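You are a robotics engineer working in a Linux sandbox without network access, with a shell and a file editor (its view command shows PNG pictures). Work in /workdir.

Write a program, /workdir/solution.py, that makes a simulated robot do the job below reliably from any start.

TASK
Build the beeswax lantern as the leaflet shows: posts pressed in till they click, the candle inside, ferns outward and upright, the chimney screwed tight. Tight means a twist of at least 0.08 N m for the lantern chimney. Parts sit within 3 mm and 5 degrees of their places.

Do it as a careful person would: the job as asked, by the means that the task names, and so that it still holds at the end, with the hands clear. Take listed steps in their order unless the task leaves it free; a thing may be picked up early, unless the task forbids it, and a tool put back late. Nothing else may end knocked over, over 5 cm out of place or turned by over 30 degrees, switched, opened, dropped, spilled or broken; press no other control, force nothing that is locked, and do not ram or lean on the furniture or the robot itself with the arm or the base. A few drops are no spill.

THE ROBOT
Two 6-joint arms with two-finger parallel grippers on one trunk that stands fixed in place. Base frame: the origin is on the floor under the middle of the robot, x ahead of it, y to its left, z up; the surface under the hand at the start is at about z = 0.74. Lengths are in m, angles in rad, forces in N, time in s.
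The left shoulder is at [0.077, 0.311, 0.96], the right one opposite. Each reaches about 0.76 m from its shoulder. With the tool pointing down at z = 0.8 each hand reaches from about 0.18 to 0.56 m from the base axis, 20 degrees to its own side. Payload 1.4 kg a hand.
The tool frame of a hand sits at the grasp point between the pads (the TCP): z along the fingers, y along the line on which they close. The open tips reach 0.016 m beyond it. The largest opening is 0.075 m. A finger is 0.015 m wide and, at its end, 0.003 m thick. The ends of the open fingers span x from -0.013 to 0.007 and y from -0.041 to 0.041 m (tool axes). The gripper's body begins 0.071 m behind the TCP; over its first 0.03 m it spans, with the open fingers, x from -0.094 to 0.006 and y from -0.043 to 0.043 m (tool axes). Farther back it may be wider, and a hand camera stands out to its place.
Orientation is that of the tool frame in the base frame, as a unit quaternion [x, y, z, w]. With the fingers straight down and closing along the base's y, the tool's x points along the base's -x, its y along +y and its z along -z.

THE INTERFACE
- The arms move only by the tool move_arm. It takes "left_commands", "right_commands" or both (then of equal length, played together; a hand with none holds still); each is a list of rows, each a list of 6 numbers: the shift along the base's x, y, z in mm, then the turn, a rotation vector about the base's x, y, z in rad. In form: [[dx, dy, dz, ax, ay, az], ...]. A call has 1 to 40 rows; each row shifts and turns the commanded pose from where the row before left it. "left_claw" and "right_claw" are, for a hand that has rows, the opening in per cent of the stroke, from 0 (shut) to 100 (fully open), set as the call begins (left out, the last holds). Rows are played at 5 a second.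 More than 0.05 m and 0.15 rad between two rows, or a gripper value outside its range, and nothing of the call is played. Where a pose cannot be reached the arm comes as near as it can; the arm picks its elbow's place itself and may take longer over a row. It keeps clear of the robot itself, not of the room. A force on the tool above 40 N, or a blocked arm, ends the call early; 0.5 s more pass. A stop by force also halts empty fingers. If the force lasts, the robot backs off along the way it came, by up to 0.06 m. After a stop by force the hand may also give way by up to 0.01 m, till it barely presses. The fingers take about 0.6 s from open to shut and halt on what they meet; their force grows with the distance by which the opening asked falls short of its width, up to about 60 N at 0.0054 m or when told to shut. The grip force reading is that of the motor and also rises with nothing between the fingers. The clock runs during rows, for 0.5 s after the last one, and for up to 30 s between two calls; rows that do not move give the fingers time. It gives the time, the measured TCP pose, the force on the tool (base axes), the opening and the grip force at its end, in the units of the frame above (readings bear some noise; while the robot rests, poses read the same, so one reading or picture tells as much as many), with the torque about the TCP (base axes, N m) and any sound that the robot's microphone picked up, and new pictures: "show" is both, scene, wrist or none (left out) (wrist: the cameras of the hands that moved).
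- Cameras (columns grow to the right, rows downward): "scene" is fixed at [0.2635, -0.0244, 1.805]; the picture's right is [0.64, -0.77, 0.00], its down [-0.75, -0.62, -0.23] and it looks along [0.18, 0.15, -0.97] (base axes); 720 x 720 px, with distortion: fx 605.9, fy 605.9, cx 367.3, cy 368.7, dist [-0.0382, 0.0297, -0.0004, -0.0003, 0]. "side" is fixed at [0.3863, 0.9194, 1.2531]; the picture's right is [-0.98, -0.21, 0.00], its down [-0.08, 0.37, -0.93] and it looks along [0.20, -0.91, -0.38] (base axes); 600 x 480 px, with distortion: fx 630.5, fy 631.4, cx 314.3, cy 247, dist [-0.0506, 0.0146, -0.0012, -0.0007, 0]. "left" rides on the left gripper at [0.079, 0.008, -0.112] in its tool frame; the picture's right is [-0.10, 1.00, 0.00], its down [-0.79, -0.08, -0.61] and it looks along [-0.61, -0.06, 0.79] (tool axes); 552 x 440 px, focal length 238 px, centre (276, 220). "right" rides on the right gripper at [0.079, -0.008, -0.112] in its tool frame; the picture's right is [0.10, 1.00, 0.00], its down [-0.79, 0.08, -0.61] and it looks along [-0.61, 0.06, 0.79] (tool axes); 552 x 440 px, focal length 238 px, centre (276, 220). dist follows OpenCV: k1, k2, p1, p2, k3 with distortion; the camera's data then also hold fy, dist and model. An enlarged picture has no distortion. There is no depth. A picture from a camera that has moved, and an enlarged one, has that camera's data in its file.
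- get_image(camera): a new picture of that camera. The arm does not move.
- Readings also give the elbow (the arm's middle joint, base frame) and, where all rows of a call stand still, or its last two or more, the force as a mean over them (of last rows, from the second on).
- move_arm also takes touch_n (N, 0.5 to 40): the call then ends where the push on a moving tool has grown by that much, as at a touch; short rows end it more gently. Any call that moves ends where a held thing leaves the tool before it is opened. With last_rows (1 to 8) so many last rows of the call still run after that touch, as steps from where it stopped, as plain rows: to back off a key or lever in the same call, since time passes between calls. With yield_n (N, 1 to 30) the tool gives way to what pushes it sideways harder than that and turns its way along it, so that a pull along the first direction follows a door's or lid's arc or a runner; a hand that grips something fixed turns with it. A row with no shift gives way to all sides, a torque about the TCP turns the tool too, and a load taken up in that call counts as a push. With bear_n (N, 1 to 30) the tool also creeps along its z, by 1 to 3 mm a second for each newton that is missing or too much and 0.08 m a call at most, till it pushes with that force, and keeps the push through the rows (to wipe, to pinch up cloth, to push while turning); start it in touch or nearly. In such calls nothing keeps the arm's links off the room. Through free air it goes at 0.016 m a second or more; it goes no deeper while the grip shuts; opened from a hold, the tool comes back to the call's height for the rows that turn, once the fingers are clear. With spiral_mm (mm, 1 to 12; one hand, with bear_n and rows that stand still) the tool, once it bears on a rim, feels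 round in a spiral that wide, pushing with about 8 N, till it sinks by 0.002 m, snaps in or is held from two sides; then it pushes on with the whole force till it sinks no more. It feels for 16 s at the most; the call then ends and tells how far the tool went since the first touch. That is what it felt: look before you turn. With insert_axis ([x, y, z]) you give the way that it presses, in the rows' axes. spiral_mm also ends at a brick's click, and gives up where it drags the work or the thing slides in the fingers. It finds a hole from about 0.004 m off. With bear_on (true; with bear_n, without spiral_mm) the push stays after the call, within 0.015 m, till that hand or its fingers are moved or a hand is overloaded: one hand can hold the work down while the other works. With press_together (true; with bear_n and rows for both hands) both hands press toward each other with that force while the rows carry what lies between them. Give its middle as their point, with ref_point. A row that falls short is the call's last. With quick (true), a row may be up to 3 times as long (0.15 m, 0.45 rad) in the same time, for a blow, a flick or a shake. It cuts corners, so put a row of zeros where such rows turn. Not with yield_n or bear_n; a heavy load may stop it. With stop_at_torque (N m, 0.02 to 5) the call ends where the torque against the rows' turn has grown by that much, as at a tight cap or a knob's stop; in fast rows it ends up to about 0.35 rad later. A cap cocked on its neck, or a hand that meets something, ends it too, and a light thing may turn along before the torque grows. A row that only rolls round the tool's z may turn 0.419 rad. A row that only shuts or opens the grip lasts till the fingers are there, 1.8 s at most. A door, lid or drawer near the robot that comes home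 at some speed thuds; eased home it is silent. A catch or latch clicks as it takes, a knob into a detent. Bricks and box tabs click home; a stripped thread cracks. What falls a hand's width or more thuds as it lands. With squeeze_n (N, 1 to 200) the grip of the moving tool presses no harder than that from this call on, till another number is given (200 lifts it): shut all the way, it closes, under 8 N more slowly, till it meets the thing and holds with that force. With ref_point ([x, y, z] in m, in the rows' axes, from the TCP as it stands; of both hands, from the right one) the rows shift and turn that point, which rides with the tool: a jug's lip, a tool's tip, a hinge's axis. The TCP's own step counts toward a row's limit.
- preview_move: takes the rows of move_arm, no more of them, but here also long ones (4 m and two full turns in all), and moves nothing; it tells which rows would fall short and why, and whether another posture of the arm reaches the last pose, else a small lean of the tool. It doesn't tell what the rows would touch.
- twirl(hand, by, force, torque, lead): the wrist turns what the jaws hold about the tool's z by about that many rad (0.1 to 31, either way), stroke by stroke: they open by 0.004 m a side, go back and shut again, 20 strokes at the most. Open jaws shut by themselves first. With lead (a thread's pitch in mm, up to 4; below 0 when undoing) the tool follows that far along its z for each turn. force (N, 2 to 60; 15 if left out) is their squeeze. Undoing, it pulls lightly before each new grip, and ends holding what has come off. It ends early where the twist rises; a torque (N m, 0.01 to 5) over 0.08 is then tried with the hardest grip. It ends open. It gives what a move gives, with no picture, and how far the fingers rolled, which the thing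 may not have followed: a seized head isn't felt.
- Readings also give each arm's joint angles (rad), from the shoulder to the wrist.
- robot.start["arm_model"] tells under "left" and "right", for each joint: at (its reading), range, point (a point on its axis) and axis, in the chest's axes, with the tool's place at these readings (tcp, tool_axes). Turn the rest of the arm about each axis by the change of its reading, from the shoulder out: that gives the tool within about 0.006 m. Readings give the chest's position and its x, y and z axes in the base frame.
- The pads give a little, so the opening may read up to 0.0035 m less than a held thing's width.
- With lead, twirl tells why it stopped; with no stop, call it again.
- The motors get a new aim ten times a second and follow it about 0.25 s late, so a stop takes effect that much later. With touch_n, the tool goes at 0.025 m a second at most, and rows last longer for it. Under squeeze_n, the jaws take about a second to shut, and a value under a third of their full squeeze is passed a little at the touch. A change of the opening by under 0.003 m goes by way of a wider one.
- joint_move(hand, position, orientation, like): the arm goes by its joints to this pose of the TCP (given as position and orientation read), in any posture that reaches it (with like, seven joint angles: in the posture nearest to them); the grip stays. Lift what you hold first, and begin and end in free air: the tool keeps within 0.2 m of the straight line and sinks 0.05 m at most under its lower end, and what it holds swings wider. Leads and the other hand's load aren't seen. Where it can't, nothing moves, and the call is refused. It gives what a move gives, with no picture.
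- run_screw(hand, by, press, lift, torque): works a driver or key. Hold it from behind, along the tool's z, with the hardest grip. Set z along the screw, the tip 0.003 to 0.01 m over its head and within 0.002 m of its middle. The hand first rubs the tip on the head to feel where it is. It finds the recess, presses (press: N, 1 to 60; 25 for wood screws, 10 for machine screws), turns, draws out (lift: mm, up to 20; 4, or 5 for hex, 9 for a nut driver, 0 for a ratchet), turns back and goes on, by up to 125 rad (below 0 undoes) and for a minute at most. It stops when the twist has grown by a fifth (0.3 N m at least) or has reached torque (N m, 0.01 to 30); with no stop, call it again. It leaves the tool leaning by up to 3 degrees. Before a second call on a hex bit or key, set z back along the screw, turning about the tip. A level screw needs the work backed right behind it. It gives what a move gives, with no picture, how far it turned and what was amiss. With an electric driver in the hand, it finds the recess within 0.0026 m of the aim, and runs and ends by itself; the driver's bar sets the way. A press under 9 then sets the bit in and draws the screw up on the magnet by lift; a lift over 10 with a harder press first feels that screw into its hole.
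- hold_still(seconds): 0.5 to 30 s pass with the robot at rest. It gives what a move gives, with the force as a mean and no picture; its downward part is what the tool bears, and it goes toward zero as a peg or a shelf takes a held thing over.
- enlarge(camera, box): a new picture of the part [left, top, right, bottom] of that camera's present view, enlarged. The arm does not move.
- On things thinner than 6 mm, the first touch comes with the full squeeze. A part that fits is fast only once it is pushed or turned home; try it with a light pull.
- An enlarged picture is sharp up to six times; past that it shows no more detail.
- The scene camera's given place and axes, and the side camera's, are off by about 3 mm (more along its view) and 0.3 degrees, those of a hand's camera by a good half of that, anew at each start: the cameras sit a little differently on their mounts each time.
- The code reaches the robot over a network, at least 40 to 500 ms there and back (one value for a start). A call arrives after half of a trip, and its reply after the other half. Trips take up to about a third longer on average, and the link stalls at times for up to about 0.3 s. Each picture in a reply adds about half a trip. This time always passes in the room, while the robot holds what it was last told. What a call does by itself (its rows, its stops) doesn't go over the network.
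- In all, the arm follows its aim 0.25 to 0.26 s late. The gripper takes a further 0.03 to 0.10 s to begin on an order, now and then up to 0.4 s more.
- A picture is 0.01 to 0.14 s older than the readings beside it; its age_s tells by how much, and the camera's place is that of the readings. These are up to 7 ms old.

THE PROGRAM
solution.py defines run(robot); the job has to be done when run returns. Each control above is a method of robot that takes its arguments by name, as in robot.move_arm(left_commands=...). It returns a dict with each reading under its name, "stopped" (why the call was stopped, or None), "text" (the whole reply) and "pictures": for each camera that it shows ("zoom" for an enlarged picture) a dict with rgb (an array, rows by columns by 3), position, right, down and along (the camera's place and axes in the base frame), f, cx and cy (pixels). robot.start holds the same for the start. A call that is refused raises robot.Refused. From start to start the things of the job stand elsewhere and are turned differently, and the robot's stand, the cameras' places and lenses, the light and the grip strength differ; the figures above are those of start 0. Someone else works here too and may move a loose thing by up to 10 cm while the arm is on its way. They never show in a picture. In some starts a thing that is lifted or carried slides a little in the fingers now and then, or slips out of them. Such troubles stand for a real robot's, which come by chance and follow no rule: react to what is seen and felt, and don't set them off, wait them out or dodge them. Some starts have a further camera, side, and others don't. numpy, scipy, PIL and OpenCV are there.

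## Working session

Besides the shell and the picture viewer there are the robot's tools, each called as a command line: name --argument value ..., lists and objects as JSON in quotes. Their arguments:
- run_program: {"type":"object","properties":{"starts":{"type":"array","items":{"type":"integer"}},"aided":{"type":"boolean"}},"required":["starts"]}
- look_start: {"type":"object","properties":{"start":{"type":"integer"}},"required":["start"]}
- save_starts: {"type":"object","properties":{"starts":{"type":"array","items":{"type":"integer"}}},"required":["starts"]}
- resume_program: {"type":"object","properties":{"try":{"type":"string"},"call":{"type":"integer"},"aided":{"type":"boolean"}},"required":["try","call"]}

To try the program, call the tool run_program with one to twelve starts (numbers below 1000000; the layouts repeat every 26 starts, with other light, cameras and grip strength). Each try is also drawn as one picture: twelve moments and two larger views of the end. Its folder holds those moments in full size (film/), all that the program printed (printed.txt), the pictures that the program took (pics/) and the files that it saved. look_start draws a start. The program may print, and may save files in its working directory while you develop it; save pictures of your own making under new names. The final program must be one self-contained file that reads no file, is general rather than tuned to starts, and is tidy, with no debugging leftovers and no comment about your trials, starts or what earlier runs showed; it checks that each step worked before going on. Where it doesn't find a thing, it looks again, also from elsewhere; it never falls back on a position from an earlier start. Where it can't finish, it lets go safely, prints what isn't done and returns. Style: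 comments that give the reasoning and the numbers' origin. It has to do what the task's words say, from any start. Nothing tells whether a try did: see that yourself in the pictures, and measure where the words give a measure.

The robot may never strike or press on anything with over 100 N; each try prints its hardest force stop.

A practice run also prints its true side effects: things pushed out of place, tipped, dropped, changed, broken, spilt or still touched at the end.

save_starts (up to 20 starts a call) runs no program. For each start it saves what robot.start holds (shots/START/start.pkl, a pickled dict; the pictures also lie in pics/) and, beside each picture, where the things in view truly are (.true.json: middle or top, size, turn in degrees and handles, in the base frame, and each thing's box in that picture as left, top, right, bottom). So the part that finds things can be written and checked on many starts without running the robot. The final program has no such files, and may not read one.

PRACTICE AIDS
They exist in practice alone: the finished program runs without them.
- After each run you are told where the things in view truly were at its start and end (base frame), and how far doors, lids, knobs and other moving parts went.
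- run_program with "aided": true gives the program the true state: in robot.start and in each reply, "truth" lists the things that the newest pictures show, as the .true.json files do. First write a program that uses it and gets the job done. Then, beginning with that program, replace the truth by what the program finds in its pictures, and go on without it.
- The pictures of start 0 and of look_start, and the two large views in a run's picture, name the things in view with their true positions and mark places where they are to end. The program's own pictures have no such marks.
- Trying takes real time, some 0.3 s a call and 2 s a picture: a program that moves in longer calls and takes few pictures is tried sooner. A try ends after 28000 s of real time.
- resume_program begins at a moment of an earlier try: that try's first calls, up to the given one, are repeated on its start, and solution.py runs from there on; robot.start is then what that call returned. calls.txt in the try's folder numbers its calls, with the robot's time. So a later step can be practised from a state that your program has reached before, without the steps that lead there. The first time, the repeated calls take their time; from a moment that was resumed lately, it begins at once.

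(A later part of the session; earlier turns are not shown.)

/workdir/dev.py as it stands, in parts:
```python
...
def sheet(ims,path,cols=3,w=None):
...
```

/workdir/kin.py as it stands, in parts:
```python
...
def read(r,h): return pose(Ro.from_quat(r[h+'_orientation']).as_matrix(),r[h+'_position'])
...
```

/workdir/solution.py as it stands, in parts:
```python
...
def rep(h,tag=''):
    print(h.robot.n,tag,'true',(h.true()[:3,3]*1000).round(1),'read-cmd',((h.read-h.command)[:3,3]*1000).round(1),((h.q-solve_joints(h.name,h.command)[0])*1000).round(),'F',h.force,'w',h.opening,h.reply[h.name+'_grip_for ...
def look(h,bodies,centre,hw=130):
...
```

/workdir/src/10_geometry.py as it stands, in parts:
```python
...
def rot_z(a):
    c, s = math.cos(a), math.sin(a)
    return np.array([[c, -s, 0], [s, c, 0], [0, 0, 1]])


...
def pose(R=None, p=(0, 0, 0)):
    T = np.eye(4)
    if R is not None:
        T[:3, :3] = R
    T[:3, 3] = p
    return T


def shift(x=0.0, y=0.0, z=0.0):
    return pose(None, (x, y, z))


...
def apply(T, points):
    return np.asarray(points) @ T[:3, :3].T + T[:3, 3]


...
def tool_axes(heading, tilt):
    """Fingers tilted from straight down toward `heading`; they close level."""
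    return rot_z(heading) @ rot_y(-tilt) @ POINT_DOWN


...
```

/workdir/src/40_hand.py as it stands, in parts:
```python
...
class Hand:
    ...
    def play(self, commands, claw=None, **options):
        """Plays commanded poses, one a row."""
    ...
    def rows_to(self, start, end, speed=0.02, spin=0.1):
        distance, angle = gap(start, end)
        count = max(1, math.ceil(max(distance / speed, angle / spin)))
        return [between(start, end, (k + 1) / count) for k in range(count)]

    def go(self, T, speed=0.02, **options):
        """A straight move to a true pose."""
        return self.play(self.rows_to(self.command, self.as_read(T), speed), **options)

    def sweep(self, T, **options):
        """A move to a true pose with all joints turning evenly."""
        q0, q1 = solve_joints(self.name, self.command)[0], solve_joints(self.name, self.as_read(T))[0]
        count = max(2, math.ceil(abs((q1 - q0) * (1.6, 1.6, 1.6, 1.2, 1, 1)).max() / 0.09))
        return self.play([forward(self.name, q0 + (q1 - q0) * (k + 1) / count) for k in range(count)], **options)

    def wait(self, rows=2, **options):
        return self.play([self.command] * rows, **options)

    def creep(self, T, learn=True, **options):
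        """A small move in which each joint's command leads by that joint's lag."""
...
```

```bash
cd /workdir && cat src/40_hand.py solution.py lib.py dev.py s2.py t3.py
```

```text
# ---------------------------------------------------------------------------
# A hand: where it truly is, and how to move it finely
# ---------------------------------------------------------------------------
class Trouble(Exception):
    """A step did not work."""


class Calibration:
    """A Kalman filter on what sets the true hand apart from its readings.

    The state holds six joint offsets, the shift and tilt of the arm's foot,
    four joints' give under their load, a shift at the tool, and a small rest
    that holds only near the present posture.
    """
    SPREAD = np.array([0.003, 0.008, 0.008, 0.035, 0.03, 0.03] + [0.007] * 3 + [0.011] * 3
                      + [0.0006, 0.0006, 0.003, 0.003] + [0.0015] * 3 + [0.0008] * 3 + [0.003] * 3)
    GIVE = np.array([0.0007, 0.0003, 0.003, 0.002])     # rad per N m at joints 2 to 5
    PLAY = np.array([0.0023, 0, 0, 0, 0.0008, 0.0005])  # joints whose weight does not take up their play

    def __init__(self, name):
        self.name = name
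        self.state = np.zeros(len(self.SPREAD))
        self.state[12:16] = self.GIVE
        self.doubt = np.diag(self.SPREAD ** 2)
        self.slack = np.zeros(6)

    def terms(self, q):
        T, points, axes = chain(self.name, q)
        back = T[:3, :3].T
        J = block_diag(back, back) @ jacobian(self.name, q)
        masses = [(1.2, (points[1] + points[2]) / 2, 2), (1.2, (points[2] + points[3]) / 2, 3),
                  (0.85, points[4], 5), (0.7, apply(T, (-0.04, 0, -0.11)), 6)]
        load = [sum(np.cross(at - points[j], (0, 0, -9.81 * kg)) @ axes[j] for kg, at, joints in masses if joints > j)
                for j in range(1, 5)]
        lever = np.cross(np.eye(3), T[:3, 3] - (0.42, 0.1 * SIDE[self.name], 0.85)).T
        foot = np.block([[back, back @ lever], [np.zeros((3, 3)), back]])
        return np.hstack([J, foot, J[:, 1:5] * load, np.eye(6)[:, :3], np.eye(6)]), J

    def slack_after(self, turn):
        return np.clip(self.slack - turn, -self.PLAY, self.PLAY)

    def moved(self, turn):
        """The joints turned: the play is taken up, and the local rest fades."""
        self.slack = self.slack_after(turn)
        stays = math.exp(-norm(turn) / 0.5)
        self.state[-6:] *= stays
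        self.doubt[-6:] *= stays
        self.doubt[:, -6:] *= stays
        self.doubt[-6:, -6:] += np.diag(self.SPREAD[-6:] ** 2) * (1 - stays ** 2)

    def error(self, q, slack):
        X, J = self.terms(q)
        return X @ self.state + J @ slack

    def spread(self, q):
        X = self.terms(q)[0]
        return X @ self.doubt @ X.T

    def learn(self, q, error, doubt):
        """Takes over an error measured by a fit that began from this filter's own guess."""
        self.doubt[-6:, -6:] += np.diag(self.SPREAD[-6:] ** 2) * 0.2
        X = self.terms(q)[0]
        S = X @ self.doubt @ X.T
        gain = self.doubt @ X.T @ np.linalg.inv(S)
        self.state += gain @ (error - self.error(q, self.slack))
        self.doubt -= gain @ (S - doubt) @ gain.T


class Hand:
    # Friction holds each joint this far (rad) behind its command.
    LAG = np.array([0.004, 0.011, 0.009, 0.006, 0.005, 0.005])

    def __init__(self, robot, name):
        self.robot, self.name = robot, name
        self.calibration = Calibration(name)
        self.q = None
        self.note(robot.start)
        self.command = self.read.copy()
        self.lag = {1: self.LAG.copy(), -1: -self.LAG}
        # The camera's place on the hand, as its data give it.
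        self.mount = pose(rotation({"left": (-0.4958, -0.5467, 1.6017), "right": (-0.5336, -0.4831, 1.4159)}[name]),
                          (0.079, 0.0077 * SIDE[name], -0.1123))

    def note(self, reply):
        self.reply = reply
        self.opening = reply[self.name + "_gripper_width"]
        self.force = np.array(reply[self.name + "_wrist_force"])
        # The quaternion is rounded more coarsely than the joint angles.
        T = forward(self.name, np.array(reply[self.name + "_joint angles"])[[0, 1, 3, 4, 5, 6]])
        self.note_pose(pose(T[:3, :3], reply[self.name + "_position"]))

    def note_pose(self, T):
        q = solve_joints(self.name, T)[0]
        if self.q is not None:
            self.calibration.moved(q - self.q)
        self.read, self.q = T, q

    def true(self):
        return self.read @ nudge(self.calibration.error(self.q, self.calibration.slack))

    def as_read(self, T):
        """What the readings will be when the hand is truly at T."""
        read = T
        for _ in range(2):
            q = solve_joints(self.name, read)[0]
            read = T @ inverse(nudge(self.calibration.error(q, self.calibration.slack_after(q - self.q))))
        return read

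    def play(self, commands, claw=None, **options):
        """Plays commanded poses, one a row."""
        for first in range(0, len(commands), 40):
            poses = [self.command] + commands[first:first + 40]
            rows = [[*((B[:3, 3] - A[:3, 3]) * 1000), *rotation_vector(B[:3, :3] @ A[:3, :3].T)]
                    for A, B in zip(poses, poses[1:])]
            call = {self.name + "_commands": np.round(rows, 6).tolist(), **options}
            if claw is not None:
                call[self.name + "_claw"] = float(np.clip(claw / 0.075 * 100, 0, 100))
            self.note(self.robot.move_arm(**call))
            self.command = poses[-1]
            if self.reply["stopped"]:
                return False
        return True

    def rows_to(self, start, end, speed=0.02, spin=0.1):
        distance, angle = gap(start, end)
        count = max(1, math.ceil(max(distance / speed, angle / spin)))
        return [between(start, end, (k + 1) / count) for k in range(count)]

    def go(self, T, speed=0.02, **options):
        """A straight move to a true pose."""
        return self.play(self.rows_to(self.command, self.as_read(T), speed), **options)

    def sweep(self, T, **options):
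        """A move to a true pose with all joints turning evenly."""
        q0, q1 = solve_joints(self.name, self.command)[0], solve_joints(self.name, self.as_read(T))[0]
        count = max(2, math.ceil(abs((q1 - q0) * (1.6, 1.6, 1.6, 1.2, 1, 1)).max() / 0.09))
        return self.play([forward(self.name, q0 + (q1 - q0) * (k + 1) / count) for k in range(count)], **options)

    def wait(self, rows=2, **options):
        return self.play([self.command] * rows, **options)

    def creep(self, T, learn=True, **options):
        """A small move in which each joint's command leads by that joint's lag."""
        aim = solve_joints(self.name, self.as_read(T))[0]
        before, old = self.q, solve_joints(self.name, self.command)[0]
        need = aim - before
        way = np.where(need > 0, 1, -1)
        lag = np.where(need > 0, self.lag[1], self.lag[-1])
        # A joint that sticks though it has its usual lead gets more.
        lag = way * np.maximum(way * lag * 0.9, way * (old - before))
        middle = (self.lag[1] + self.lag[-1]) / 2
        new = np.where(abs(need) > 0.0008, aim + lag, before + middle + (old - before - middle) * 0.7)
        end = forward(self.name, new)
        count = max(1, math.ceil(gap(self.read, forward(self.name, aim))[0] / 0.004))
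        first = np.where(abs(need) > 0.0008, new - need * (1 - 1 / count), new)
        rows = [forward(self.name, first + (new - first) * k / max(count - 1, 1)) for k in range(count)]
        done = self.play(rows + [end], **options)
        if done and learn:
            for j in np.flatnonzero((self.q - before) * way > 0.0015):
                self.lag[way[j]][j] += 0.4 * (new[j] - self.q[j] - self.lag[way[j]][j])
        return done


import sys; sys.path.insert(0,'/workdir')
from lib import *
sys.stdout=open('out.txt','w')
def extra(r): return [l for l in r['text'].split('\n') if not any(l.startswith(k) for k in('left_','right_','chest','t:','left joints','right joints'))]
def rep(h,tag=''):
    print(h.robot.n,tag,'true',(h.true()[:3,3]*1000).round(1),'read-cmd',((h.read-h.command)[:3,3]*1000).round(1),((h.q-solve_joints(h.name,h.command)[0])*1000).round(),'F',h.force,'w',h.opening,h.reply[h.name+'_grip_force'],h.reply['stopped'] or '',extra(h.reply) or '',flush=True)
def look(h,bodies,centre,hw=130):
    r=h.robot; p=r.get_image(camera=h.name)['pictures'][h.name]
    h.note_pose(camera_pose(p)@inverse(h.mount))
    F=Frame(h.true(),h.calibration.spread(h.q)); cam=Frame(h.mount,None,F); V=[View(p,cam)]
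    u=V[0].project(np.array(centre))[0]; u=np.clip(u,(hw,hw*.8),(552-hw,440-hw*.8))
    V.append(View(r.enlarge(camera=h.name,box=[int(u[0]-hw),int(u[1]-hw*.8),int(u[0]+hw),int(u[1]+hw*.8)])['pictures']['zoom'],cam))
    S=locate(V,bodies,[Body(gripper_shape(h.opening),F,0.002)],F)
    print('look',support(S),(step_of(inverse(F.expected)@F.T)*1000).round(1))
    h.calibration.learn(h.q,step_of(inverse(h.read)@F.T),F.doubt)
def run(robot):
    r=Log(robot); L,R=Hand(r,'left'),Hand(r,'right'); h=R
    B=standing(0.443,-0.037,44*DEG); base=Body(SHAPES['base'],Frame(B))
    G=pose(tool_axes(44*DEG,12*DEG),apply(B,[0,-0.046,0.026+0.010]))
    h.sweep(shift(z=0.08)@G,claw=0.062); h.wait(); rep(h); look(h,[base],B[:3,3])
    rng=np.random.default_rng(0); T0=shift(z=0.06)@G
    for k in range(10):
        T=shift(*rng.normal(size=3)*0.003)@T0; o=[]
        for i in range(4):
            h.creep(T); o.append(((h.true()-T)[:3,3]*1000).round(1).tolist())
        print(o)
    print(h.lag)
    for k in range(12):
        T=shift(z=-0.002)@T; h.creep(T); print('desc',((h.true()-T)[:3,3]*1000).round(1),(rotation_vector(h.true()[:3,:3]@T[:3,:3].T)/DEG).round(2))
    print(r.preview_move(right_commands=[[0,0,1,0,0,0]]))
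    T=shift(z=0.02)@G
    for i in range(3): h.creep(T)
    look(h,[base],B[:3,3])
    for i in range(2): h.creep(T)
    rep(h)
    h.go(shift(z=-0.025)@G,speed=0.003,touch_n=4); rep(h,'touch'); h.wait(3); rep(h,'wait')
    c=h.command; h.command=h.read.copy()
    h.wait(5,claw=0); rep(h,'shut'); r.get_image(camera='right')
    for k in range(4):
        h.play(h.rows_to(h.command,shift(z=0.015)@h.command,0.005)+[shift(z=0.015)@h.command]*2); rep(h,'lift')
    r.enlarge(camera='side',box=[300,200,500,360])
    h.play(h.rows_to(h.command,shift(x=-0.12)@h.command@pose(rot_z(0.7)),0.01)); rep(h,'carry')
    h.play(h.rows_to(h.command,shift(z=-0.06)@h.command,0.005)); rep(h,'down')
    h.wait(4,claw=0.062); rep(h,'open')
    h.play(h.rows_to(h.command,shift(z=0.1)@h.command,0.01)); rep(h,'up')
"""Loads the parts of the program into one namespace, with drawing aids."""
import glob as _g
for _f in sorted(_g.glob('/workdir/src/*.py')): exec(compile(open(_f).read(),_f,'exec'))
from dev import Log,load,pic,sheet
import os,json,pickle,time
def overlay(view,sets,scale=2,crop=None):
    im=cv2.resize(view.image.clip(0,255).astype(np.uint8)[:,:,::-1],None,fx=scale,fy=scale,interpolation=cv2.INTER_CUBIC)
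    im=(255*(im/255.)**0.7).astype(np.uint8)
    for e in sets:
        if e.view is not view: continue
        e.place()
        ok=(abs(e.misses())<np.maximum(0.8,0.0004*view.f/e.depth))&(e.strength>0.3) if len(e.found)==len(e.pixels) else np.zeros(len(e.pixels),bool)
        for p,n,o in zip(e.pixels,e.normals,ok):
            t=np.array([n[1],-n[0]])*2.5; c=p*scale-0.5
            cv2.line(im,tuple(((c-t)*16).astype(int)),tuple(((c+t)*16).astype(int)),(0,255,0) if o else (255,0,255),1,cv2.LINE_AA,4)
    if crop is not None: im=im[int(crop[1]*scale):int(crop[3]*scale),int(crop[0]*scale):int(crop[2]*scale)]
    return im
def runpics(run):
    """log entries with their pictures attached"""
    L=load(run); files=sorted(_g.glob(run+'/pics/*.png'),key=lambda f:int(os.path.basename(f).split('_')[0]))
    groups={}
    for f in files: groups.setdefault(int(os.path.basename(f).split('_')[0]),[]).append(f)
    keys=sorted(groups); k=0
    for e in L:
        if e[3]['pictures']:
            for f in groups[keys[k]]:
                c=os.path.basename(f)[:-4].split('_')[1]
                if c in e[3]['pictures']: e[3]['pictures'][c]['file']=f
            k+=1
    return L
def getpic(p):
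    p=dict(p); p['rgb']=cv2.imread(p['file'])[:,:,::-1].copy(); return p
NAMES={'lantern base':'base','lantern post':'post','beeswax pane':'pane','lantern roof':'roof','votive candle':'candle','lantern chimney':'chimney','post holder':'post holder','pane holder':'pane holder'}
def truth_poses(T):
    return [(NAMES[x['name']],standing(x['centre'][0],x['centre'][1],x['yaw']*DEG,x['foot_top_z'][0])) for x in T if x['name'] in NAMES]
"""Development helpers (never part of the final program)."""
import pickle, json, glob, os, time
import numpy as np, cv2
from scipy.spatial.transform import Rotation as Ro
np.set_printoptions(precision=4,suppress=True,linewidth=170)
class Log:
    """Wraps the robot and keeps every call with its reply."""
    def __init__(s,robot):
        s.r=robot; s.start=robot.start; s.Refused=robot.Refused; s.n=0; s.f=open('log.pkl','wb'); s.tag=''
        s.dump('start',{},robot.start)
    def dump(s,name,kw,r):
        q={k:v for k,v in r.items() if k!='pictures'}
        q['pictures']={c:{k:v for k,v in p.items() if k!='rgb'} for c,p in r.get('pictures',{}).items()}
        pickle.dump((s.n,name,kw,q,s.tag),s.f); s.f.flush()
    def __getattr__(s,name):
        def call(**kw):
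            r=getattr(s.r,name)(**kw); s.n+=1; s.dump(name,kw,r); return r
        return call
def load(run):
    out=[]
    with open(f'{run}/log.pkl','rb') as f:
        while True:
            try: out.append(pickle.load(f))
            except EOFError: break
    return out
def pic(path):
    path=path.replace('.png','')
    p=json.load(open(path+'.json'))
    for k in('position','right','down','along','dist'):
        if k in p: p[k]=np.array(p[k])
    p['rgb']=cv2.imread(path+'.png')[:,:,::-1].copy()
    return p
def sheet(ims,path,cols=3,w=None):
    ims=[cv2.imread(i) if isinstance(i,str) else i for i in ims]
    if w: ims=[cv2.resize(i,(w,int(round(i.shape[0]*w/i.shape[1]))),interpolation=cv2.INTER_AREA) for i in ims]
    H=max(i.shape[0] for i in ims);W=max(i.shape[1] for i in ims)
    rows=(len(ims)+cols-1)//cols
    o=np.zeros((H*rows,W*cols,3),np.uint8)
    for k,i in enumerate(ims): o[k//cols*H:k//cols*H+i.shape[0],k%cols*W:k%cols*W+i.shape[1]]=i
    cv2.imwrite(path,o)
import pickle, json, numpy as np, glob
def truth(i):
    th={}
    for c in ['scene','side','left','right']:
        try: t=json.load(open(f'shots/{i}/pics/000_{c}.true.json'))['things']
        except: continue
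        for x in t: th[(x['name'],tuple(x['centre']))]=x
    return list(th.values())
if __name__=='__main__':
  names=set()
  for i in range(40):
    T=truth(i); d={x['name']:x for x in T}; names|=set((x['name'],tuple(x['size'])) for x in T)
    def f(n,z=False):
        if n not in d: return '   --   '
        x=d[n]; return '%.2f,%5.2f'%tuple(x['centre'][:2])+(' %4d'%x['yaw'] if z else '')
    print('%2d'%i,'B',f('lantern base',1),'|PH',f('post holder',1),'|pane',f('pane holder',1),'|roof',f('lantern roof',1),d['lantern roof']['centre'][2],d['lantern roof']['tilt'],'|rest',f('roof rest'),'|ch',f('lantern chimney'),'|ca',f('votive candle'))
  print(names)
from lib import *
import kin,s2,sys
def world(TP):
    d=dict(TP)
    ph=Shape().include(SHAPES['post holder'],np.eye(4))
    for k in range(4): ph.include(SHAPES['post'],shift((k-1.5)*0.048,0,0.008))
    ra=Shape().include(SHAPES['pane holder'],np.eye(4))
    for k in range(4): ra.include(SHAPES['pane'],shift(0,(k-1.5)*0.04,0.006))
    sp=[.0004,.0004,.00005,.00005,.00005,.006]
    return [Body(s,Frame(d[n],sp)) for n,s in (('base',SHAPES['base']),('post holder',ph),('pane holder',ra),('roof',SHAPES['roof']),('candle',SHAPES['candle']),('chimney',SHAPES['chimney']))]
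if __name__=='__main__':
 out={}
 for st in (11,18,25):
    L=runpics(f'runs/006_start{st}'); B=world(truth_poses(s2.truth(st)))
    Z=[getpic(e[3]['pictures']['zoom']) for e in L if e[1]=='enlarge']
    cam=Frame(camera_pose(Z[0]),[.004]*3+[.005]*3); V=[View(z,cam) for z in Z[1:]]
    S=locate(V,B,[],cam); print(st,support(S),[(step_of(inverse(b.frame.expected)@b.frame.T)*1000)[[0,1,5]].round(1) for b in B])
    for b in B: b.frame.spread=None
    rows=[];mounts={}
    for k,e in enumerate(L):
        if e[1]=='get_image':
            h=e[2]['camera']; r=L[k-1][3]; p=getpic(e[3]['pictures'][h])
            Tr=kin.read(r,h); mount=inverse(Tr)@camera_pose(p); mounts.setdefault(h,[]).append(step_of(mount))
            C=camera_pose(p)
            hand=Frame(Tr,[.006]*3+[.05]*3); cam=Frame(mount,None,hand)
            V=[View(p,cam)]
            S=locate(V,B,[Body(gripper_shape(0.075),hand,0.002)],hand,grain=0.0015)
            rows.append(dict(h=h,q=kin.joints(r,h),C=C,Ct=cam.world(),Tr=Tr,Tt=hand.T,doubt=hand.doubt,sup=support(S),r=r,n=e[0]))
    for h in mounts: print(h,np.mean(mounts[h],0),np.std(mounts[h],0))
    print(np.round([r['sup'][0] for r in rows],2))
    out[st]=rows
 pickle.dump(out,open('v/cal.pkl','wb'))
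```

View /workdir/start0/pics/000_scene.png

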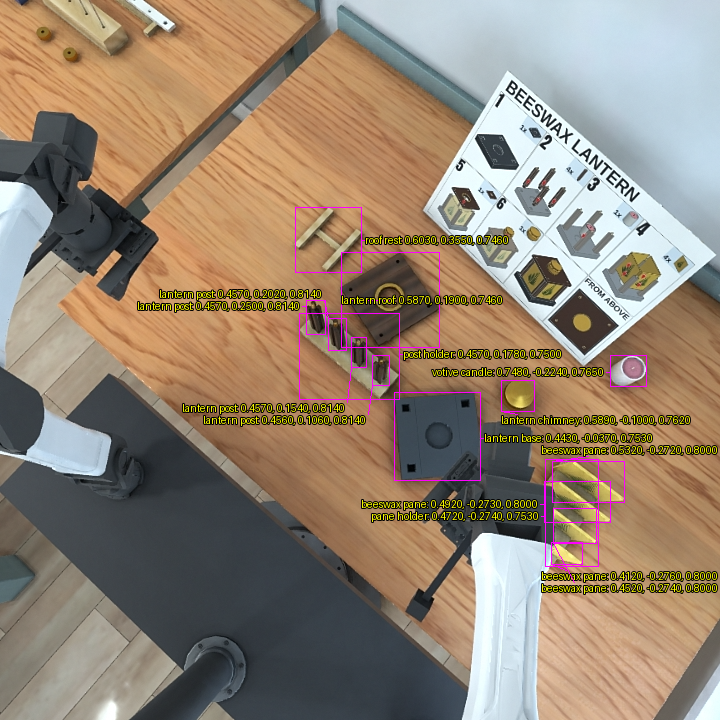

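View /workdir/start0/pics/000_side.png

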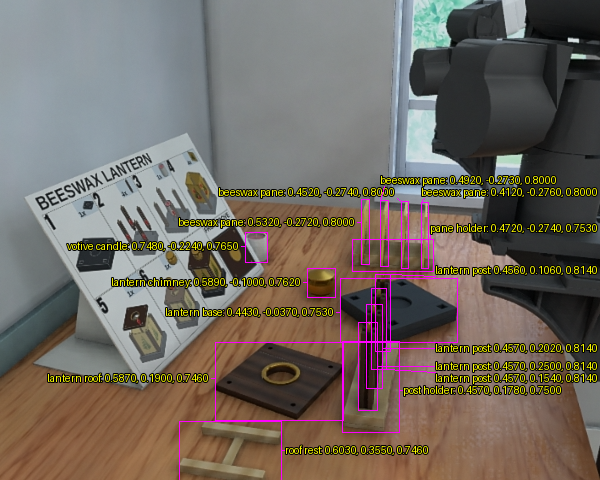

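```bash
cd /workdir && python3 s2.py | head -27; ls runs/007_start0 runs/007_start0/pics; cat runs/007_start0/out.txt
```

```text
 0 B 0.44,-0.04   44 |PH 0.46, 0.18  -90 |pane 0.47,-0.27  -88 |roof 0.59, 0.19  162 0.746 0 |rest 0.60, 0.35 |ch 0.59,-0.10 |ca 0.75,-0.22
 1 B 0.56, 0.10  158 |PH 0.42, 0.36  -78 |pane 0.46,-0.23  -74 |roof 0.73, 0.38  162 0.746 0 |rest 0.60, 0.41 |ch 0.36, 0.11 |ca 0.59,-0.05
 2 B 0.33,-0.08  -58 |PH 0.36, 0.22 -113 |pane 0.52,-0.31 -107 |roof 0.57, 0.24  -80 0.758 0 |rest 0.55, 0.26 |ch 0.56,-0.17 |ca 0.58,-0.04
 3 B 0.48, 0.06 -127 |PH 0.36, 0.30  -89 |pane 0.43,-0.25 -103 |roof 0.54, 0.49 -166 0.746 0 |rest 0.60, 0.35 |ch 0.57, 0.25 |ca 0.67,-0.28
 4 B 0.59,-0.01   84 |PH 0.41, 0.34  -95 |pane 0.55,-0.27  -63 |roof 0.61, 0.28  -96 0.755 6 |rest 0.55, 0.35 |ch 0.47, 0.14 |ca 0.28,-0.24
 5 B 0.54, 0.11  -88 |PH 0.32, 0.18 -112 |pane 0.56,-0.29 -112 |roof 0.66, 0.38  -46 0.754 6 |rest 0.55, 0.35 |ch 0.42, 0.49 |ca 0.56,-0.05
 6 B 0.46,-0.00   76 |PH 0.47, 0.19  -69 |pane 0.48,-0.39  -79 |roof 0.75, 0.22 -156 0.746 0 |rest    --    |ch 0.59,-0.15 |ca 0.48,-0.19
 7 B 0.41,-0.05 -140 |PH 0.37, 0.21 -105 |pane 0.47,-0.37  -92 |roof 0.58, 0.28  -83 0.755 6 |rest 0.52, 0.23 |ch 0.39,-0.20 |ca 0.49,-0.48
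 8 B 0.47,-0.05   -2 |PH 0.46, 0.22 -120 |pane 0.39,-0.31  -72 |roof 0.72, 0.29 -148 0.756 8 |rest    --    |ch 0.49, 0.44 |ca 0.64,-0.20
 9 B 0.51,-0.01    5 |PH 0.32, 0.17 -129 |pane 0.47,-0.31 -110 |roof 0.53, 0.47  134 0.753 4 |rest 0.55, 0.35 |ch 0.23, 0.36 |ca 0.46, 0.12
10 B 0.40, 0.08   50 |PH 0.41, 0.35  -88 |pane 0.52,-0.18  -62 |roof 0.64, 0.40  120 0.758 0 |rest 0.62, 0.37 |ch 0.22, 0.14 |ca 0.59, 0.03
11 B 0.39, 0.07   91 |PH 0.42, 0.28 -121 |pane 0.54,-0.19  -60 |roof 0.67, 0.13   67 0.746 0 |rest 0.65, 0.35 |ch 0.55, 0.45 |ca 0.71,-0.25
12 B 0.41,-0.08  -29 |PH 0.40, 0.18  -96 |pane 0.50,-0.40 -116 |roof 0.67, 0.36   74 0.754 5 |rest 0.61, 0.28 |ch 0.59,-0.12 |ca 0.58,-0.24
13 B 0.44, 0.04   79 |PH 0.52, 0.25  -84 |pane 0.54,-0.15  -79 |roof 0.66, 0.26  145 0.754 5 |rest    --    |ch 0.37, 0.20 |ca 0.75, 0.03
14 B 0.56,-0.16  161 |PH 0.41, 0.25  -91 |pane 0.45,-0.35  -78 |roof 0.69, 0.33  108 0.756 6 |rest 0.63, 0.32 |ch 0.53, 0.15 |ca 0.47,-0.01
15 B 0.47, 0.05  -95 |PH 0.37, 0.33  -68 |pane 0.45,-0.28  -96 |roof 0.56, 0.43  -48 0.757 7 |rest 0.56, 0.37 |ch 0.31, 0.10 |ca 0.64,-0.17
16 B 0.49,-0.07  147 |PH 0.49, 0.17  -88 |pane 0.52,-0.40 -101 |roof 0.68, 0.21  -94 0.755 7 |rest    --    |ch 0.65, 0.09 |ca 0.34,-0.20
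17 B 0.45,-0.01   79 |PH 0.37, 0.23  -73 |pane 0.41,-0.29  -81 |roof 0.59, 0.27  -11 0.754 7 |rest 0.57, 0.35 |ch 0.46, 0.19 |ca 0.63,-0.04
18 B 0.38,-0.06   81 |PH 0.50, 0.23  -82 |pane 0.46,-0.22  -74 |roof 0.33, 0.12   90 0.746 0 |rest 0.60, 0.30 |ch 0.70, 0.17 |ca 0.53, 0.04
19 B 0.49,-0.09   45 |PH 0.35, 0.23 -123 |pane 0.55,-0.32  -71 |roof 0.57, 0.13   97 0.746 0 |rest 0.60, 0.30 |ch 0.69, 0.09 |ca 0.67,-0.05
20 B 0.60, 0.09  -75 |PH 0.49, 0.31  -81 |pane 0.49,-0.21  -71 |roof 0.67, 0.32    0 0.754 7 |rest    --    |ch 0.75, 0.06 |ca 0.48,-0.05
21 B 0.58, 0.09  178 |PH 0.39, 0.20  -53 |pane 0.49,-0.27  -90 |roof 0.59, 0.42   45 0.758 0 |rest 0.55, 0.39 |ch 0.41, 0.39 |ca 0.47,-0.08
22 B 0.45,-0.01  170 |PH 0.46, 0.20  -71 |pane 0.50,-0.34  -58 |roof 0.65, 0.35  104 0.754 5 |rest    --    |ch 0.64, 0.09 |ca 0.49,-0.18
23 B 0.45, 0.03   69 |PH 0.36, 0.29  -85 |pane 0.45,-0.29  -61 |roof 0.55, 0.27  -76 0.753 5 |rest 0.56, 0.38 |ch 0.35, 0.44 |ca 0.56,-0.11
24 B 0.39,-0.02   14 |PH 0.47, 0.23 -100 |pane 0.55,-0.34 -106 |roof 0.64, 0.17  -39 0.755 5 |rest 0.60, 0.26 |ch 0.34, 0.13 |ca 0.39,-0.27
25 B 0.51,-0.02    4 |PH 0.42, 0.23  -96 |pane 0.55,-0.26 -126 |roof 0.76, 0.19   47 0.746 0 |rest 0.55, 0.26 |ch 0.24, 0.14 |ca 0.39,-0.24
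26 B 0.44,-0.04   44 |PH 0.46, 0.18  -90 |pane 0.47,-0.27  -88 |roof 0.59, 0.19  162 0.746 0 |rest 0.60, 0.35 |ch 0.59,-0.10 |ca 0.75,-0.22
runs/007_start0:
calls.txt
film
film.png
log.pkl
out.txt
pics
printed.txt
solution.py

runs/007_start0/pics:
000_left.json
000_left.png
000_right.json
000_right.png
000_scene.json
000_scene.png
000_side.json
000_side.png
003_right.json
003_right.png
004_zoom.json
004_zoom.png
073_right.json
073_right.png
074_zoom.json
074_zoom.png
081_right.json
081_right.png
087_zoom.json
087_zoom.png
2  true [472.  -70.7 858.8] read-cmd [-3.  -0.6  2.7] [  3. -19.  23.  -7.   5.   7.] F [-2.8 -1.2 -0.5] w 0.062 0.1  
look (np.float64(0.7612110258239072), np.float64(410.0)) [ 4.8 -1.2 -4.2  7.4 18.6 51.8]
[[-1.5, -1.6, -4.7], [-0.1, -0.8, 0.1], [-0.0, 0.7, -0.0], [-0.1, -0.6, -0.4]]
[[0.3, 0.2, 0.0], [-1.2, -1.3, -0.1], [1.0, -0.9, 0.0], [0.3, -0.3, -0.2]]
[[1.5, -0.1, 2.4], [-0.5, -0.1, -1.7], [0.3, 0.1, -1.9], [-0.5, 0.5, 1.0]]
[[1.0, 0.8, 0.6], [-0.3, -0.6, -0.3], [0.3, -1.4, -0.5], [0.4, -0.9, -1.1]]
[[0.3, -0.3, -0.7], [-0.1, -0.6, -0.7], [0.4, -0.7, 0.2], [0.9, -0.4, 1.0]]
[[-0.1, 2.7, 1.8], [1.4, -0.1, 1.2], [-2.8, -1.9, -2.7], [-0.4, -0.9, -1.5]]
[[0.0, 0.6, 1.1], [-0.5, -0.3, -0.4], [2.0, 0.7, 0.6], [-0.9, -0.4, -0.6]]
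[[-0.4, -0.1, 0.3], [-0.5, -0.1, -0.8], [-0.3, 0.2, 0.1], [0.7, 0.2, 0.9]]
[[-0.5, -2.5, -1.0], [-0.6, -0.7, -0.2], [-0.2, -0.4, 0.6], [1.7, -0.0, 0.5]]
[[1.0, -0.6, -0.3], [0.3, -1.0, 1.1], [-0.9, -0.7, -0.0], [0.2, -0.2, -0.8]]
{1: array([ 0.0018,  0.0095,  0.0002, -0.0052,  0.0028,  0.0014]), -1: array([-0.0017, -0.0151,  0.0006, -0.0025, -0.0016, -0.0045])}
desc [ 1.5 -0.1  0.4] [ 0.14 -0.39 -0.08]
desc [1.4 0.3 0.6] [ 0.25 -0.32 -0.17]
desc [-0.1 -1.   1.2] [-0.06 -0.04 -0.22]
desc [ 1.6 -0.2  1.3] [ 0.07 -0.31  0.09]
desc [-0.5 -0.9 -0.6] [0.01 0.05 0.06]
desc [-0.9 -1.3 -1.7] [-0.24  0.32 -0.28]
desc [ 0.1 -1.   0.5] [-0.24  0.24  0.06]
desc [2.8 0.5 2. ] [ 0.32 -0.75  0.06]
desc [ 1.  -0.2  1.5] [ 0.12 -0.26 -0.22]
desc [-2.1 -1.8 -3.4] [-0.36  0.69  0.09]
desc [ 0.4 -0.4 -0. ] [ 0.02 -0.   -0.06]
desc [ 0.8 -0.5 -0.1] [-0.   -0.14 -0.14]
{'stopped': None, 'text': 'every row is in reach', 'every row is in reach': '', 'pictures': {}}
look (np.float64(0.7815232958432075), np.float64(333.0)) [-0.6 -0.6  0.6  0.2  2.1  0.7]
64  true [474.9 -71.5 794.2] read-cmd [-1.  -0.9 -5.2] [-1.  9.  5. -7. -1.  2.] F [ 2.2  2.7 -0.5] w 0.062 0.0  
65 touch true [475.5 -71.2 792. ] read-cmd [-0.2 -0.3 41. ] [  1. -69. -43. 114.   2.  -4.] F [-0.5 -0.9  0.3] w 0.062 0.0 stopped in row 5 (right hand): the force on the tool changed by as much as was asked; the commanded pose now lies on the row's line, as far along as the tool got ["stopped in row 5 (right hand): the force on the tool changed by as much as was asked; the commanded pose now lies on the row's line, as far along as the tool got"]
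66 wait true [475.5 -71.1 792. ] read-cmd [-0.2 -0.2 41. ] [  1. -69. -43. 114.   2.  -3.] F [-0.6 -1.1 -0.4] w 0.062 0.1  
67 shut true [475.5 -71.1 792. ] read-cmd [ 0.2 -0.3  0. ] [-1. -2.  4. -4. -0. -1.] F [-0.8 -1.4 -0.4] w 0.0 45.8  
69 lift true [471.9 -73.1 797. ] read-cmd [ -3.5  -2.3 -10.2] [-1. 20.  4. -1. -0. -1.] F [-0.4  0.3 -1.3] w 0.0 46.2  
70 lift true [472.4 -72.8 813.7] read-cmd [-2.8 -2.4 -8.5] [-1. 16.  5. -1. -0. -1.] F [ 0.7  0.4 -1. ] w 0.0 45.8  
71 lift true [473.1 -72.4 828.7] read-cmd [-2.3 -1.8 -8.5] [-1. 18.  2.  1. -0. -1.] F [-0.1 -0.9 -0.4] w 0.0 46.2  
72 lift true [473.5 -72.1 843.2] read-cmd [-1.7 -1.9 -9. ] [-2. 19.  1.  0. -0. -2.] F [-0.1  0.5 -0.8] w 0.0 46.0  
74 carry true [357. -70. 851.] read-cmd [-0.1 -0.6 -2.4] [ 0. 10. -6.  6.  3. -3.] F [ 3.8  1.8 -0.1] w 0.0 46.0  
75 down true [359.4 -68.1 800.4] read-cmd [2.5 1.2 7.1] [ -0. -17.  -6.  10.   3.   4.] F [0.1 0.  1.2] w 0.0 46.1  
76 open true [357.8 -69.2 797.8] read-cmd [0.9 0.2 4.5] [  0. -15.   3.   2.   3.   4.] F [-1.1 -1.6  0.4] w 0.0623 0.1  
77 up true [355.5 -70.6 888.4] read-cmd [-1.5 -1.6 -5.1] [-0. 11.  4.  1.  3.  2.] F [ 0.1  0.1 -0.9] w 0.0623 0.2  
```

```bash
cd /workdir && python3 - <<'E'
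s=open('src/40_hand.py').read()
s=s.replace("""            if self.reply["stopped"]:
                return False
""","""            if self.reply["stopped"]:
                # After a stop the command lies where the tool got to.
                self.command = self.read.copy()
                return False
""")
open('src/40_hand.py','w').write(s)
s=open('solution.py').read()
i=s.index("    rng=np.random")
s=s[:i]+"""    T=shift(z=0.02)@G
    for i in range(3): h.creep(T)
    look(h,[base],B[:3,3])
    for i in range(2): h.creep(T)
    rep(h)
    h.go(shift(z=-0.008)@G,speed=0.004); rep(h,'down'); h.wait(3); rep(h,'wait')
    h.go(shift(z=-0.012)@G,speed=0.004); rep(h,'down'); h.wait(3); rep(h,'wait')
    r.enlarge(camera='side',box=[300,200,500,360])
    h.wait(5,claw=0); rep(h,'shut'); r.get_image(camera='right')
    for k in range(4):
        h.play(h.rows_to(h.command,shift(z=0.015)@h.command,0.005)+[shift(z=0.015)@h.command]*2); rep(h,'lift')
    r.enlarge(camera='side',box=[300,200,500,360])
    h.play(h.rows_to(h.command,shift(x=-0.12)@h.command@pose(rot_z(0.7)),0.01)); rep(h,'carry')
    h.play(h.rows_to(h.command,shift(z=-0.06)@h.command,0.005)); rep(h,'down')
    h.wait(4,claw=0.062); rep(h,'open')
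    h.play(h.rows_to(h.command,shift(z=0.1)@h.command,0.01)); rep(h,'up')
"""
open('solution.py','w').write(s)
E
```

```text
(no output)
```

run_program --starts '[0]'

```text
start 0: the program ran to its end; ended at 41 s after 27 calls; force stops 0; side effects: none; picture: runs/008_start0/film.png
truly, at the start (base frame, m): lantern base middle [0.443, -0.037, 0.753], turned 44.0 degrees; votive candle middle [0.748, -0.224, 0.765], turned -90.0 degrees; beeswax pane middle [0.412, -0.276, 0.8], turned -88.0 degrees; beeswax pane middle [0.452, -0.274, 0.8], turned -88.0 degrees; beeswax pane middle [0.492, -0.273, 0.8], turned -88.0 degrees; beeswax pane middle [0.532, -0.272, 0.8], turned -88.0 degrees; lantern roof middle [0.587, 0.19, 0.746], turned 162.0 degrees; lantern post middle [0.457, 0.25, 0.814], turned -90.0 degrees; lantern post middle [0.457, 0.202, 0.814], turned -90.0 degrees; lantern post middle [0.457, 0.154, 0.814], turned -90.0 degrees; lantern post middle [0.456, 0.106, 0.814], turned -90.0 degrees; lantern chimney middle [0.589, -0.1, 0.762], turned -167.0 degrees; pane holder middle [0.472, -0.274, 0.753], turned -88.0 degrees; post holder middle [0.457, 0.178, 0.75], turned -90.0 degrees; roof rest middle [0.603, 0.355, 0.746], turned -90.0 degrees
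truly, at the end (base frame, m): lantern base middle [0.437, -0.043, 0.753], turned 40.0 degrees; votive candle middle [0.748, -0.224, 0.765], turned -90.0 degrees; beeswax pane middle [0.412, -0.276, 0.8], turned -88.0 degrees; beeswax pane middle [0.452, -0.274, 0.8], turned -88.0 degrees; beeswax pane middle [0.492, -0.273, 0.8], turned -88.0 degrees; beeswax pane middle [0.532, -0.272, 0.8], turned -88.0 degrees; lantern roof middle [0.587, 0.19, 0.746], turned 162.0 degrees; lantern post middle [0.457, 0.25, 0.814], turned -90.0 degrees; lantern post middle [0.457, 0.202, 0.814], turned -90.0 degrees; lantern post middle [0.457, 0.154, 0.814], turned -90.0 degrees; lantern post middle [0.456, 0.106, 0.814], turned -90.0 degrees; lantern chimney middle [0.589, -0.1, 0.762], turned -167.0 degrees; pane holder middle [0.472, -0.274, 0.753], turned -88.0 degrees; post holder middle [0.457, 0.178, 0.75], turned -90.0 degrees; roof rest middle [0.603, 0.355, 0.746], turned -90.0 degrees
```

```bash
cd /workdir && cat runs/008_start0/out.txt; ls runs/008_start0/pics; python3 -c "
from lib import *
import glob
f=sorted(glob.glob('runs/008_start0/pics/*.png'))[-3:]
print(f)
sheet(f,'v/a.png',3,560)"
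```

```text
2  true [472.6 -70.8 859.2] read-cmd [-2.5 -0.7  3.1] [  2. -12.  10.   4.   5.   8.] F [-4.1 -1.5 -0.2] w 0.062 0.1  
look (np.float64(0.7619601211533313), np.float64(410.0)) [ 4.8 -1.2 -4.2  7.2 18.7 51.7]
look (np.float64(0.7993417740138276), np.float64(331.0)) [-0.7 -0.3  0.5  0.1  0.4  0.3]
11  true [475.1 -70.2 796.1] read-cmd [-3.2 -1.5 -8.9] [ 2. 19.  1.  2.  4. -4.] F [ 1.2  1.2 -1. ] w 0.062 0.1  
12 down true [477.6 -68.8 776.4] read-cmd [2.2 2.1 8.5] [  0. -17.  -3.   5.  -4.   1.] F [-1.2 -0.9  2.4] w 0.062 0.1  
13 wait true [477.7 -68.7 776.4] read-cmd [2.4 2.  8.5] [ -0. -16.  -4.   6.  -4.   0.] F [-0.3 -0.7  3.2] w 0.062 0.0  
14 down true [477.7 -68.7 776.2] read-cmd [ 2.3  2.  12.3] [ -0. -25.  -4.  12.  -4.   1.] F [-1.8 -0.7  4.6] w 0.062 0.0  
15 wait true [477.7 -68.7 776.2] read-cmd [ 2.3  2.  12.3] [ -1. -25.  -4.  12.  -5.   0.] F [-0.3 -0.9  4.2] w 0.062 0.0  
17 shut true [475.5 -67.6 775.7] read-cmd [-0.3  3.8 11.8] [  1. -25.  -2.  17. -21. -14.] F [ 0.1 -0.1  4.9] w 0.0512 58.3  
19 lift true [475.4 -67.7 776.8] read-cmd [-0.4  3.7 -2.1] [  1.   1.   7. -16. -21. -15.] F [ 2.1  0.  -0.2] w 0.0512 58.8  
20 lift true [470.6 -71.8 777.9] read-cmd [ -5.   -0.6 -16.2] [  2.  23.  23. -28. -11. -16.] F [-0.7 -1.1 -5.1] w 0.0499 52.1  
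21 lift true [466.9 -76.3 780.9] read-cmd [ -8.5  -5.5 -28.4] [  1.  44.  36. -35.   2. -12.] F [ 0.4  0.6 -8.5] w 0.0491 48.6  
22 lift true [473.8 -73.6 810.1] read-cmd [0. 0. 0.] [0. 0. 0. 0. 0. 0.] F [-3.7 -1.1 -0.1] w 0.0002 31.4 stopped in row 6 (right hand): the held thing left the tool; the commanded pose is now the measured one ['stopped in row 6 (right hand): the held thing left the tool; the commanded pose is now the measured one']
24 carry true [354.9 -75.6 803.4] read-cmd [-1.4 -1.8 -7.8] [-5. 21.  3. -9. -9. -6.] F [ 0.2  0.6 -0.1] w 0.0002 32.1  
25 down true [358.5 -72.8 779.4] read-cmd [ 2.4  0.8 28.4] [ -7. -68. -24.  85. -13.  -7.] F [-4.4 -4.6 19.3] w 0.0002 31.3  
26 open true [358.3 -50.2 785.6] read-cmd [ 1.5 23.9 34.9] [  8. -69. -35.  51. -93.  13.] F [-4.3 -0.9 19.2] w 0.0613 0.1  
27 up true [350.6 -72.5 841.4] read-cmd [-4.8 -0.1 -9.8] [ -0.  23.   9.  -7. -16.   3.] F [-0.6  0.1 -1.7] w 0.0615 0.1  
000_left.json
000_left.png
000_right.json
000_right.png
000_scene.json
000_scene.png
000_side.json
000_side.png
003_right.json
003_right.png
004_zoom.json
004_zoom.png
009_right.json
009_right.png
010_zoom.json
010_zoom.png
018_zoom.json
018_zoom.png
021_right.json
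021_right.png
027_zoom.json
027_zoom.png
['runs/008_start0/pics/018_zoom.png', 'runs/008_start0/pics/021_right.png', 'runs/008_start0/pics/027_zoom.png']
```

View /workdir/v/a.png

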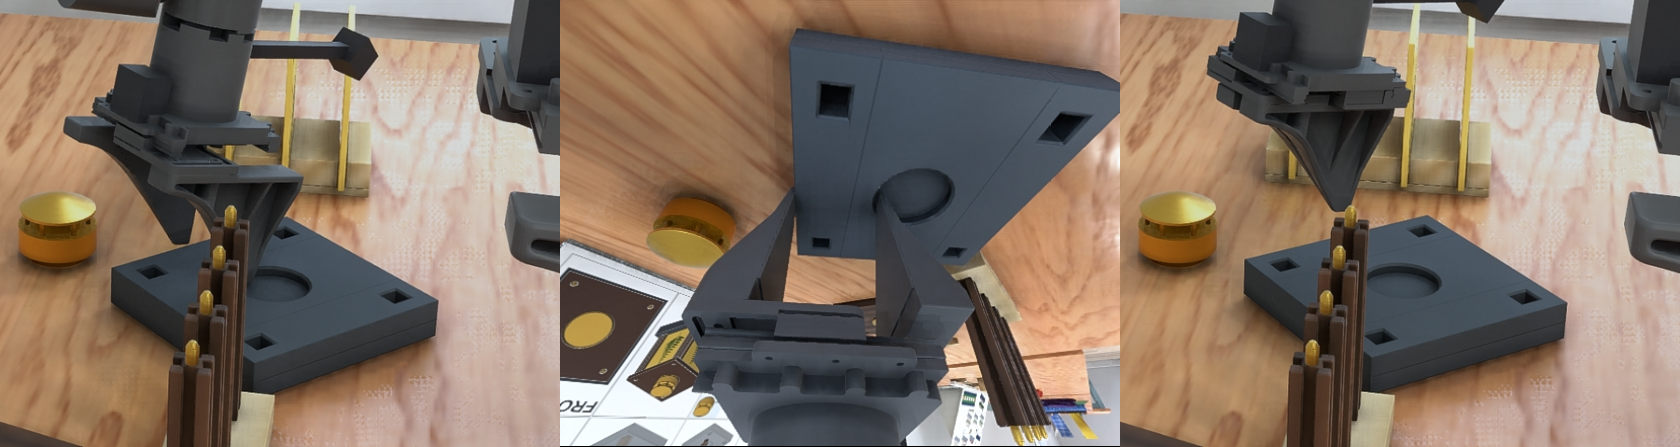

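```bash
cd /workdir && python3 - <<'E'
s=open('solution.py').read()
i=s.index("    G=pose(tool_axes(44")
s=s[:i]+"""    G=pose(tool_axes(30*DEG,10*DEG),apply(B,[0,0,0.026+0.010]))
    h.sweep(shift(z=0.06)@G,claw=0.02); h.wait(); rep(h); look(h,[base],B[:3,3])
    T=shift(z=0.02)@G
    for i in range(3): h.creep(T)
    look(h,[base],B[:3,3])
    for i in range(2): h.creep(T)
    rep(h)
    h.go(shift(z=-0.010)@G,speed=0.004); rep(h,'down'); h.wait(3); rep(h,'wait')
    h.wait(5,claw=0.05); rep(h,'spread'); r.get_image(camera='right')
    r.enlarge(camera='side',box=[300,200,500,360])
    for k in range(4):
        T=shift(x=-0.03)@h.command
        h.play(h.rows_to(h.command,T,0.005)+[T]*2); rep(h,'drag')
    r.enlarge(camera='side',box=[380,200,580,360])
    for k in range(3):
        T=h.command.copy(); T[:3,:3]=rot_z(0.3)@T[:3,:3]
        h.play(h.rows_to(h.command,T,0.005,0.05)+[T]*2); rep(h,'turn'); print(h.reply['right_torque'])
    r.enlarge(camera='side',box=[380,200,580,360])
    h.wait(4,claw=0.02); rep(h,'open')
    h.play(h.rows_to(h.command,shift(z=0.1)@h.command,0.01)); rep(h,'up')
"""
open('solution.py','w').write(s)
E
```

```text
(no output)
```

run_program --starts '[0]'

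```text
start 0: the program ran to its end; ended at 45 s after 27 calls; force stops 0; side effects: none; picture: runs/009_start0/film.png
truly, at the start (base frame, m): lantern base middle [0.443, -0.037, 0.753], turned 44.0 degrees; votive candle middle [0.748, -0.224, 0.765], turned -90.0 degrees; beeswax pane middle [0.412, -0.276, 0.8], turned -88.0 degrees; beeswax pane middle [0.452, -0.274, 0.8], turned -88.0 degrees; beeswax pane middle [0.492, -0.273, 0.8], turned -88.0 degrees; beeswax pane middle [0.532, -0.272, 0.8], turned -88.0 degrees; lantern roof middle [0.587, 0.19, 0.746], turned 162.0 degrees; lantern post middle [0.457, 0.25, 0.814], turned -90.0 degrees; lantern post middle [0.457, 0.202, 0.814], turned -90.0 degrees; lantern post middle [0.457, 0.154, 0.814], turned -90.0 degrees; lantern post middle [0.456, 0.106, 0.814], turned -90.0 degrees; lantern chimney middle [0.589, -0.1, 0.762], turned -167.0 degrees; pane holder middle [0.472, -0.274, 0.753], turned -88.0 degrees; post holder middle [0.457, 0.178, 0.75], turned -90.0 degrees; roof rest middle [0.603, 0.355, 0.746], turned -90.0 degrees
truly, at the end (base frame, m): lantern base middle [0.358, -0.004, 0.753], turned 98.0 degrees; votive candle middle [0.748, -0.224, 0.765], turned -90.0 degrees; beeswax pane middle [0.412, -0.276, 0.8], turned -88.0 degrees; beeswax pane middle [0.452, -0.274, 0.8], turned -88.0 degrees; beeswax pane middle [0.492, -0.273, 0.8], turned -88.0 degrees; beeswax pane middle [0.532, -0.272, 0.8], turned -88.0 degrees; lantern roof middle [0.587, 0.19, 0.746], turned 162.0 degrees; lantern post middle [0.457, 0.25, 0.814], turned -90.0 degrees; lantern post middle [0.457, 0.202, 0.814], turned -90.0 degrees; lantern post middle [0.457, 0.154, 0.814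], turned -90.0 degrees; lantern post middle [0.456, 0.106, 0.814], turned -90.0 degrees; lantern chimney middle [0.589, -0.1, 0.762], turned -167.0 degrees; post holder middle [0.457, 0.178, 0.75], turned -90.0 degrees; pane holder middle [0.472, -0.274, 0.753], turned -88.0 degrees; roof rest middle [0.603, 0.355, 0.746], turned -90.0 degrees
```

```bash
cd /workdir && cat runs/009_start0/out.txt; python3 -c "
from lib import *
import glob
f=sorted(glob.glob('runs/009_start0/pics/*.png'))[-4:]
print(f)
sheet(f,'v/a.png',4,450)"
```

```text
2  true [442.7 -39.1 839.2] read-cmd [-0.4 -2.1  3.2] [ -4. -14.  13.  -2.   0.   7.] F [-2.  -1.7 -0.3] w 0.0198 0.1  
look (np.float64(0.745138228737526), np.float64(373.5)) [ 2.2 -4.  -3.4 14.3 20.2 52.3]
look (np.float64(0.6837337162237842), np.float64(311.0)) [ 0.4  0.4  0.6  1.5 -2.1 -1.7]
11  true [442.1 -37.2 795.3] read-cmd [-0.9  0.4  2.1] [  2. -11.  11.  -6.   2.   4.] F [-0.9 -1.   0.8] w 0.0198 0.0  
12 down true [445. -35. 776.] read-cmd [ 1.7  2.3 10.1] [  0. -16. -12.  18.  -5.  -1.] F [1.8 0.  3.5] w 0.0198 0.1  
13 wait true [445. -35. 776.] read-cmd [ 1.7  2.3 10.1] [  0. -16. -12.  18.  -5.  -1.] F [-1.1  0.1  4. ] w 0.0198 0.1  
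14 spread true [440.8 -35.9 776.1] read-cmd [-2.4  0.9 10.1] [ -3. -21.  -2.  27.  -5.  63.] F [-0.3  1.   4.4] w 0.0379 0.0  
17 drag true [439.1 -36.4 777.3] read-cmd [24.6  2.2 11.3] [-29. -10. -26. -40.   3.  32.] F [ 5.9 -0.9  2.8] w 0.0379 0.1  
18 drag true [431.6 -35.  779.6] read-cmd [46.9  3.6 13.6] [ -42.   -7.  -34. -104.   49.   14.] F [ 7.6 -1.1  1. ] w 0.0379 0.1  
19 drag true [401.3 -27.4 779.1] read-cmd [46.2 11.  12.6] [ -36.   -6.  -30. -121.   44.   21.] F [ 8.5 -0.3  1. ] w 0.038 0.0  
20 drag true [372.3 -22.4 778.9] read-cmd [46.8 15.9 12. ] [ -35.   -7.  -25. -138.   47.   28.] F [ 9.1  1.4 -0.3] w 0.038 0.0  
22 turn true [365.3 -16.6 779.1] read-cmd [39.8 22.1 12.2] [ -29.  -11.  -20. -141.   20.   67.] F [ 6.8  1.5 -0.8] w 0.038 0.0  
[0.53, 0.3, -0.53]
23 turn true [357.8  -9.8 779.4] read-cmd [32.5 29.3 12.5] [ -20.  -12.  -19. -144.  -17.   67.] F [ 4.6  1.6 -1.6] w 0.038 0.1  
[0.48, 0.43, -0.55]
24 turn true [351.7  -5.4 780.4] read-cmd [26.4 34.3 13.5] [ -13.  -15.  -20. -140.  -47.   66.] F [3.4 4.3 0.5] w 0.038 0.1  
[0.3, 0.57, -0.51]
26 open true [346.3 -12.7 779.1] read-cmd [21.2 26.9 11.8] [ -3. -13. -23. -94. -25.  12.] F [2.  2.  1.4] w 0.0196 0.0  
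27 up true [322.5 -41.4 861.5] read-cmd [-3.1 -2.6 -7.1] [-1.  9. 16. -9. -4.  3.] F [ 0.3  0.7 -1.1] w 0.0202 0.0  
['runs/009_start0/pics/018_right.png', 'runs/009_start0/pics/019_zoom.png', 'runs/009_start0/pics/025_zoom.png', 'runs/009_start0/pics/031_zoom.png']
```

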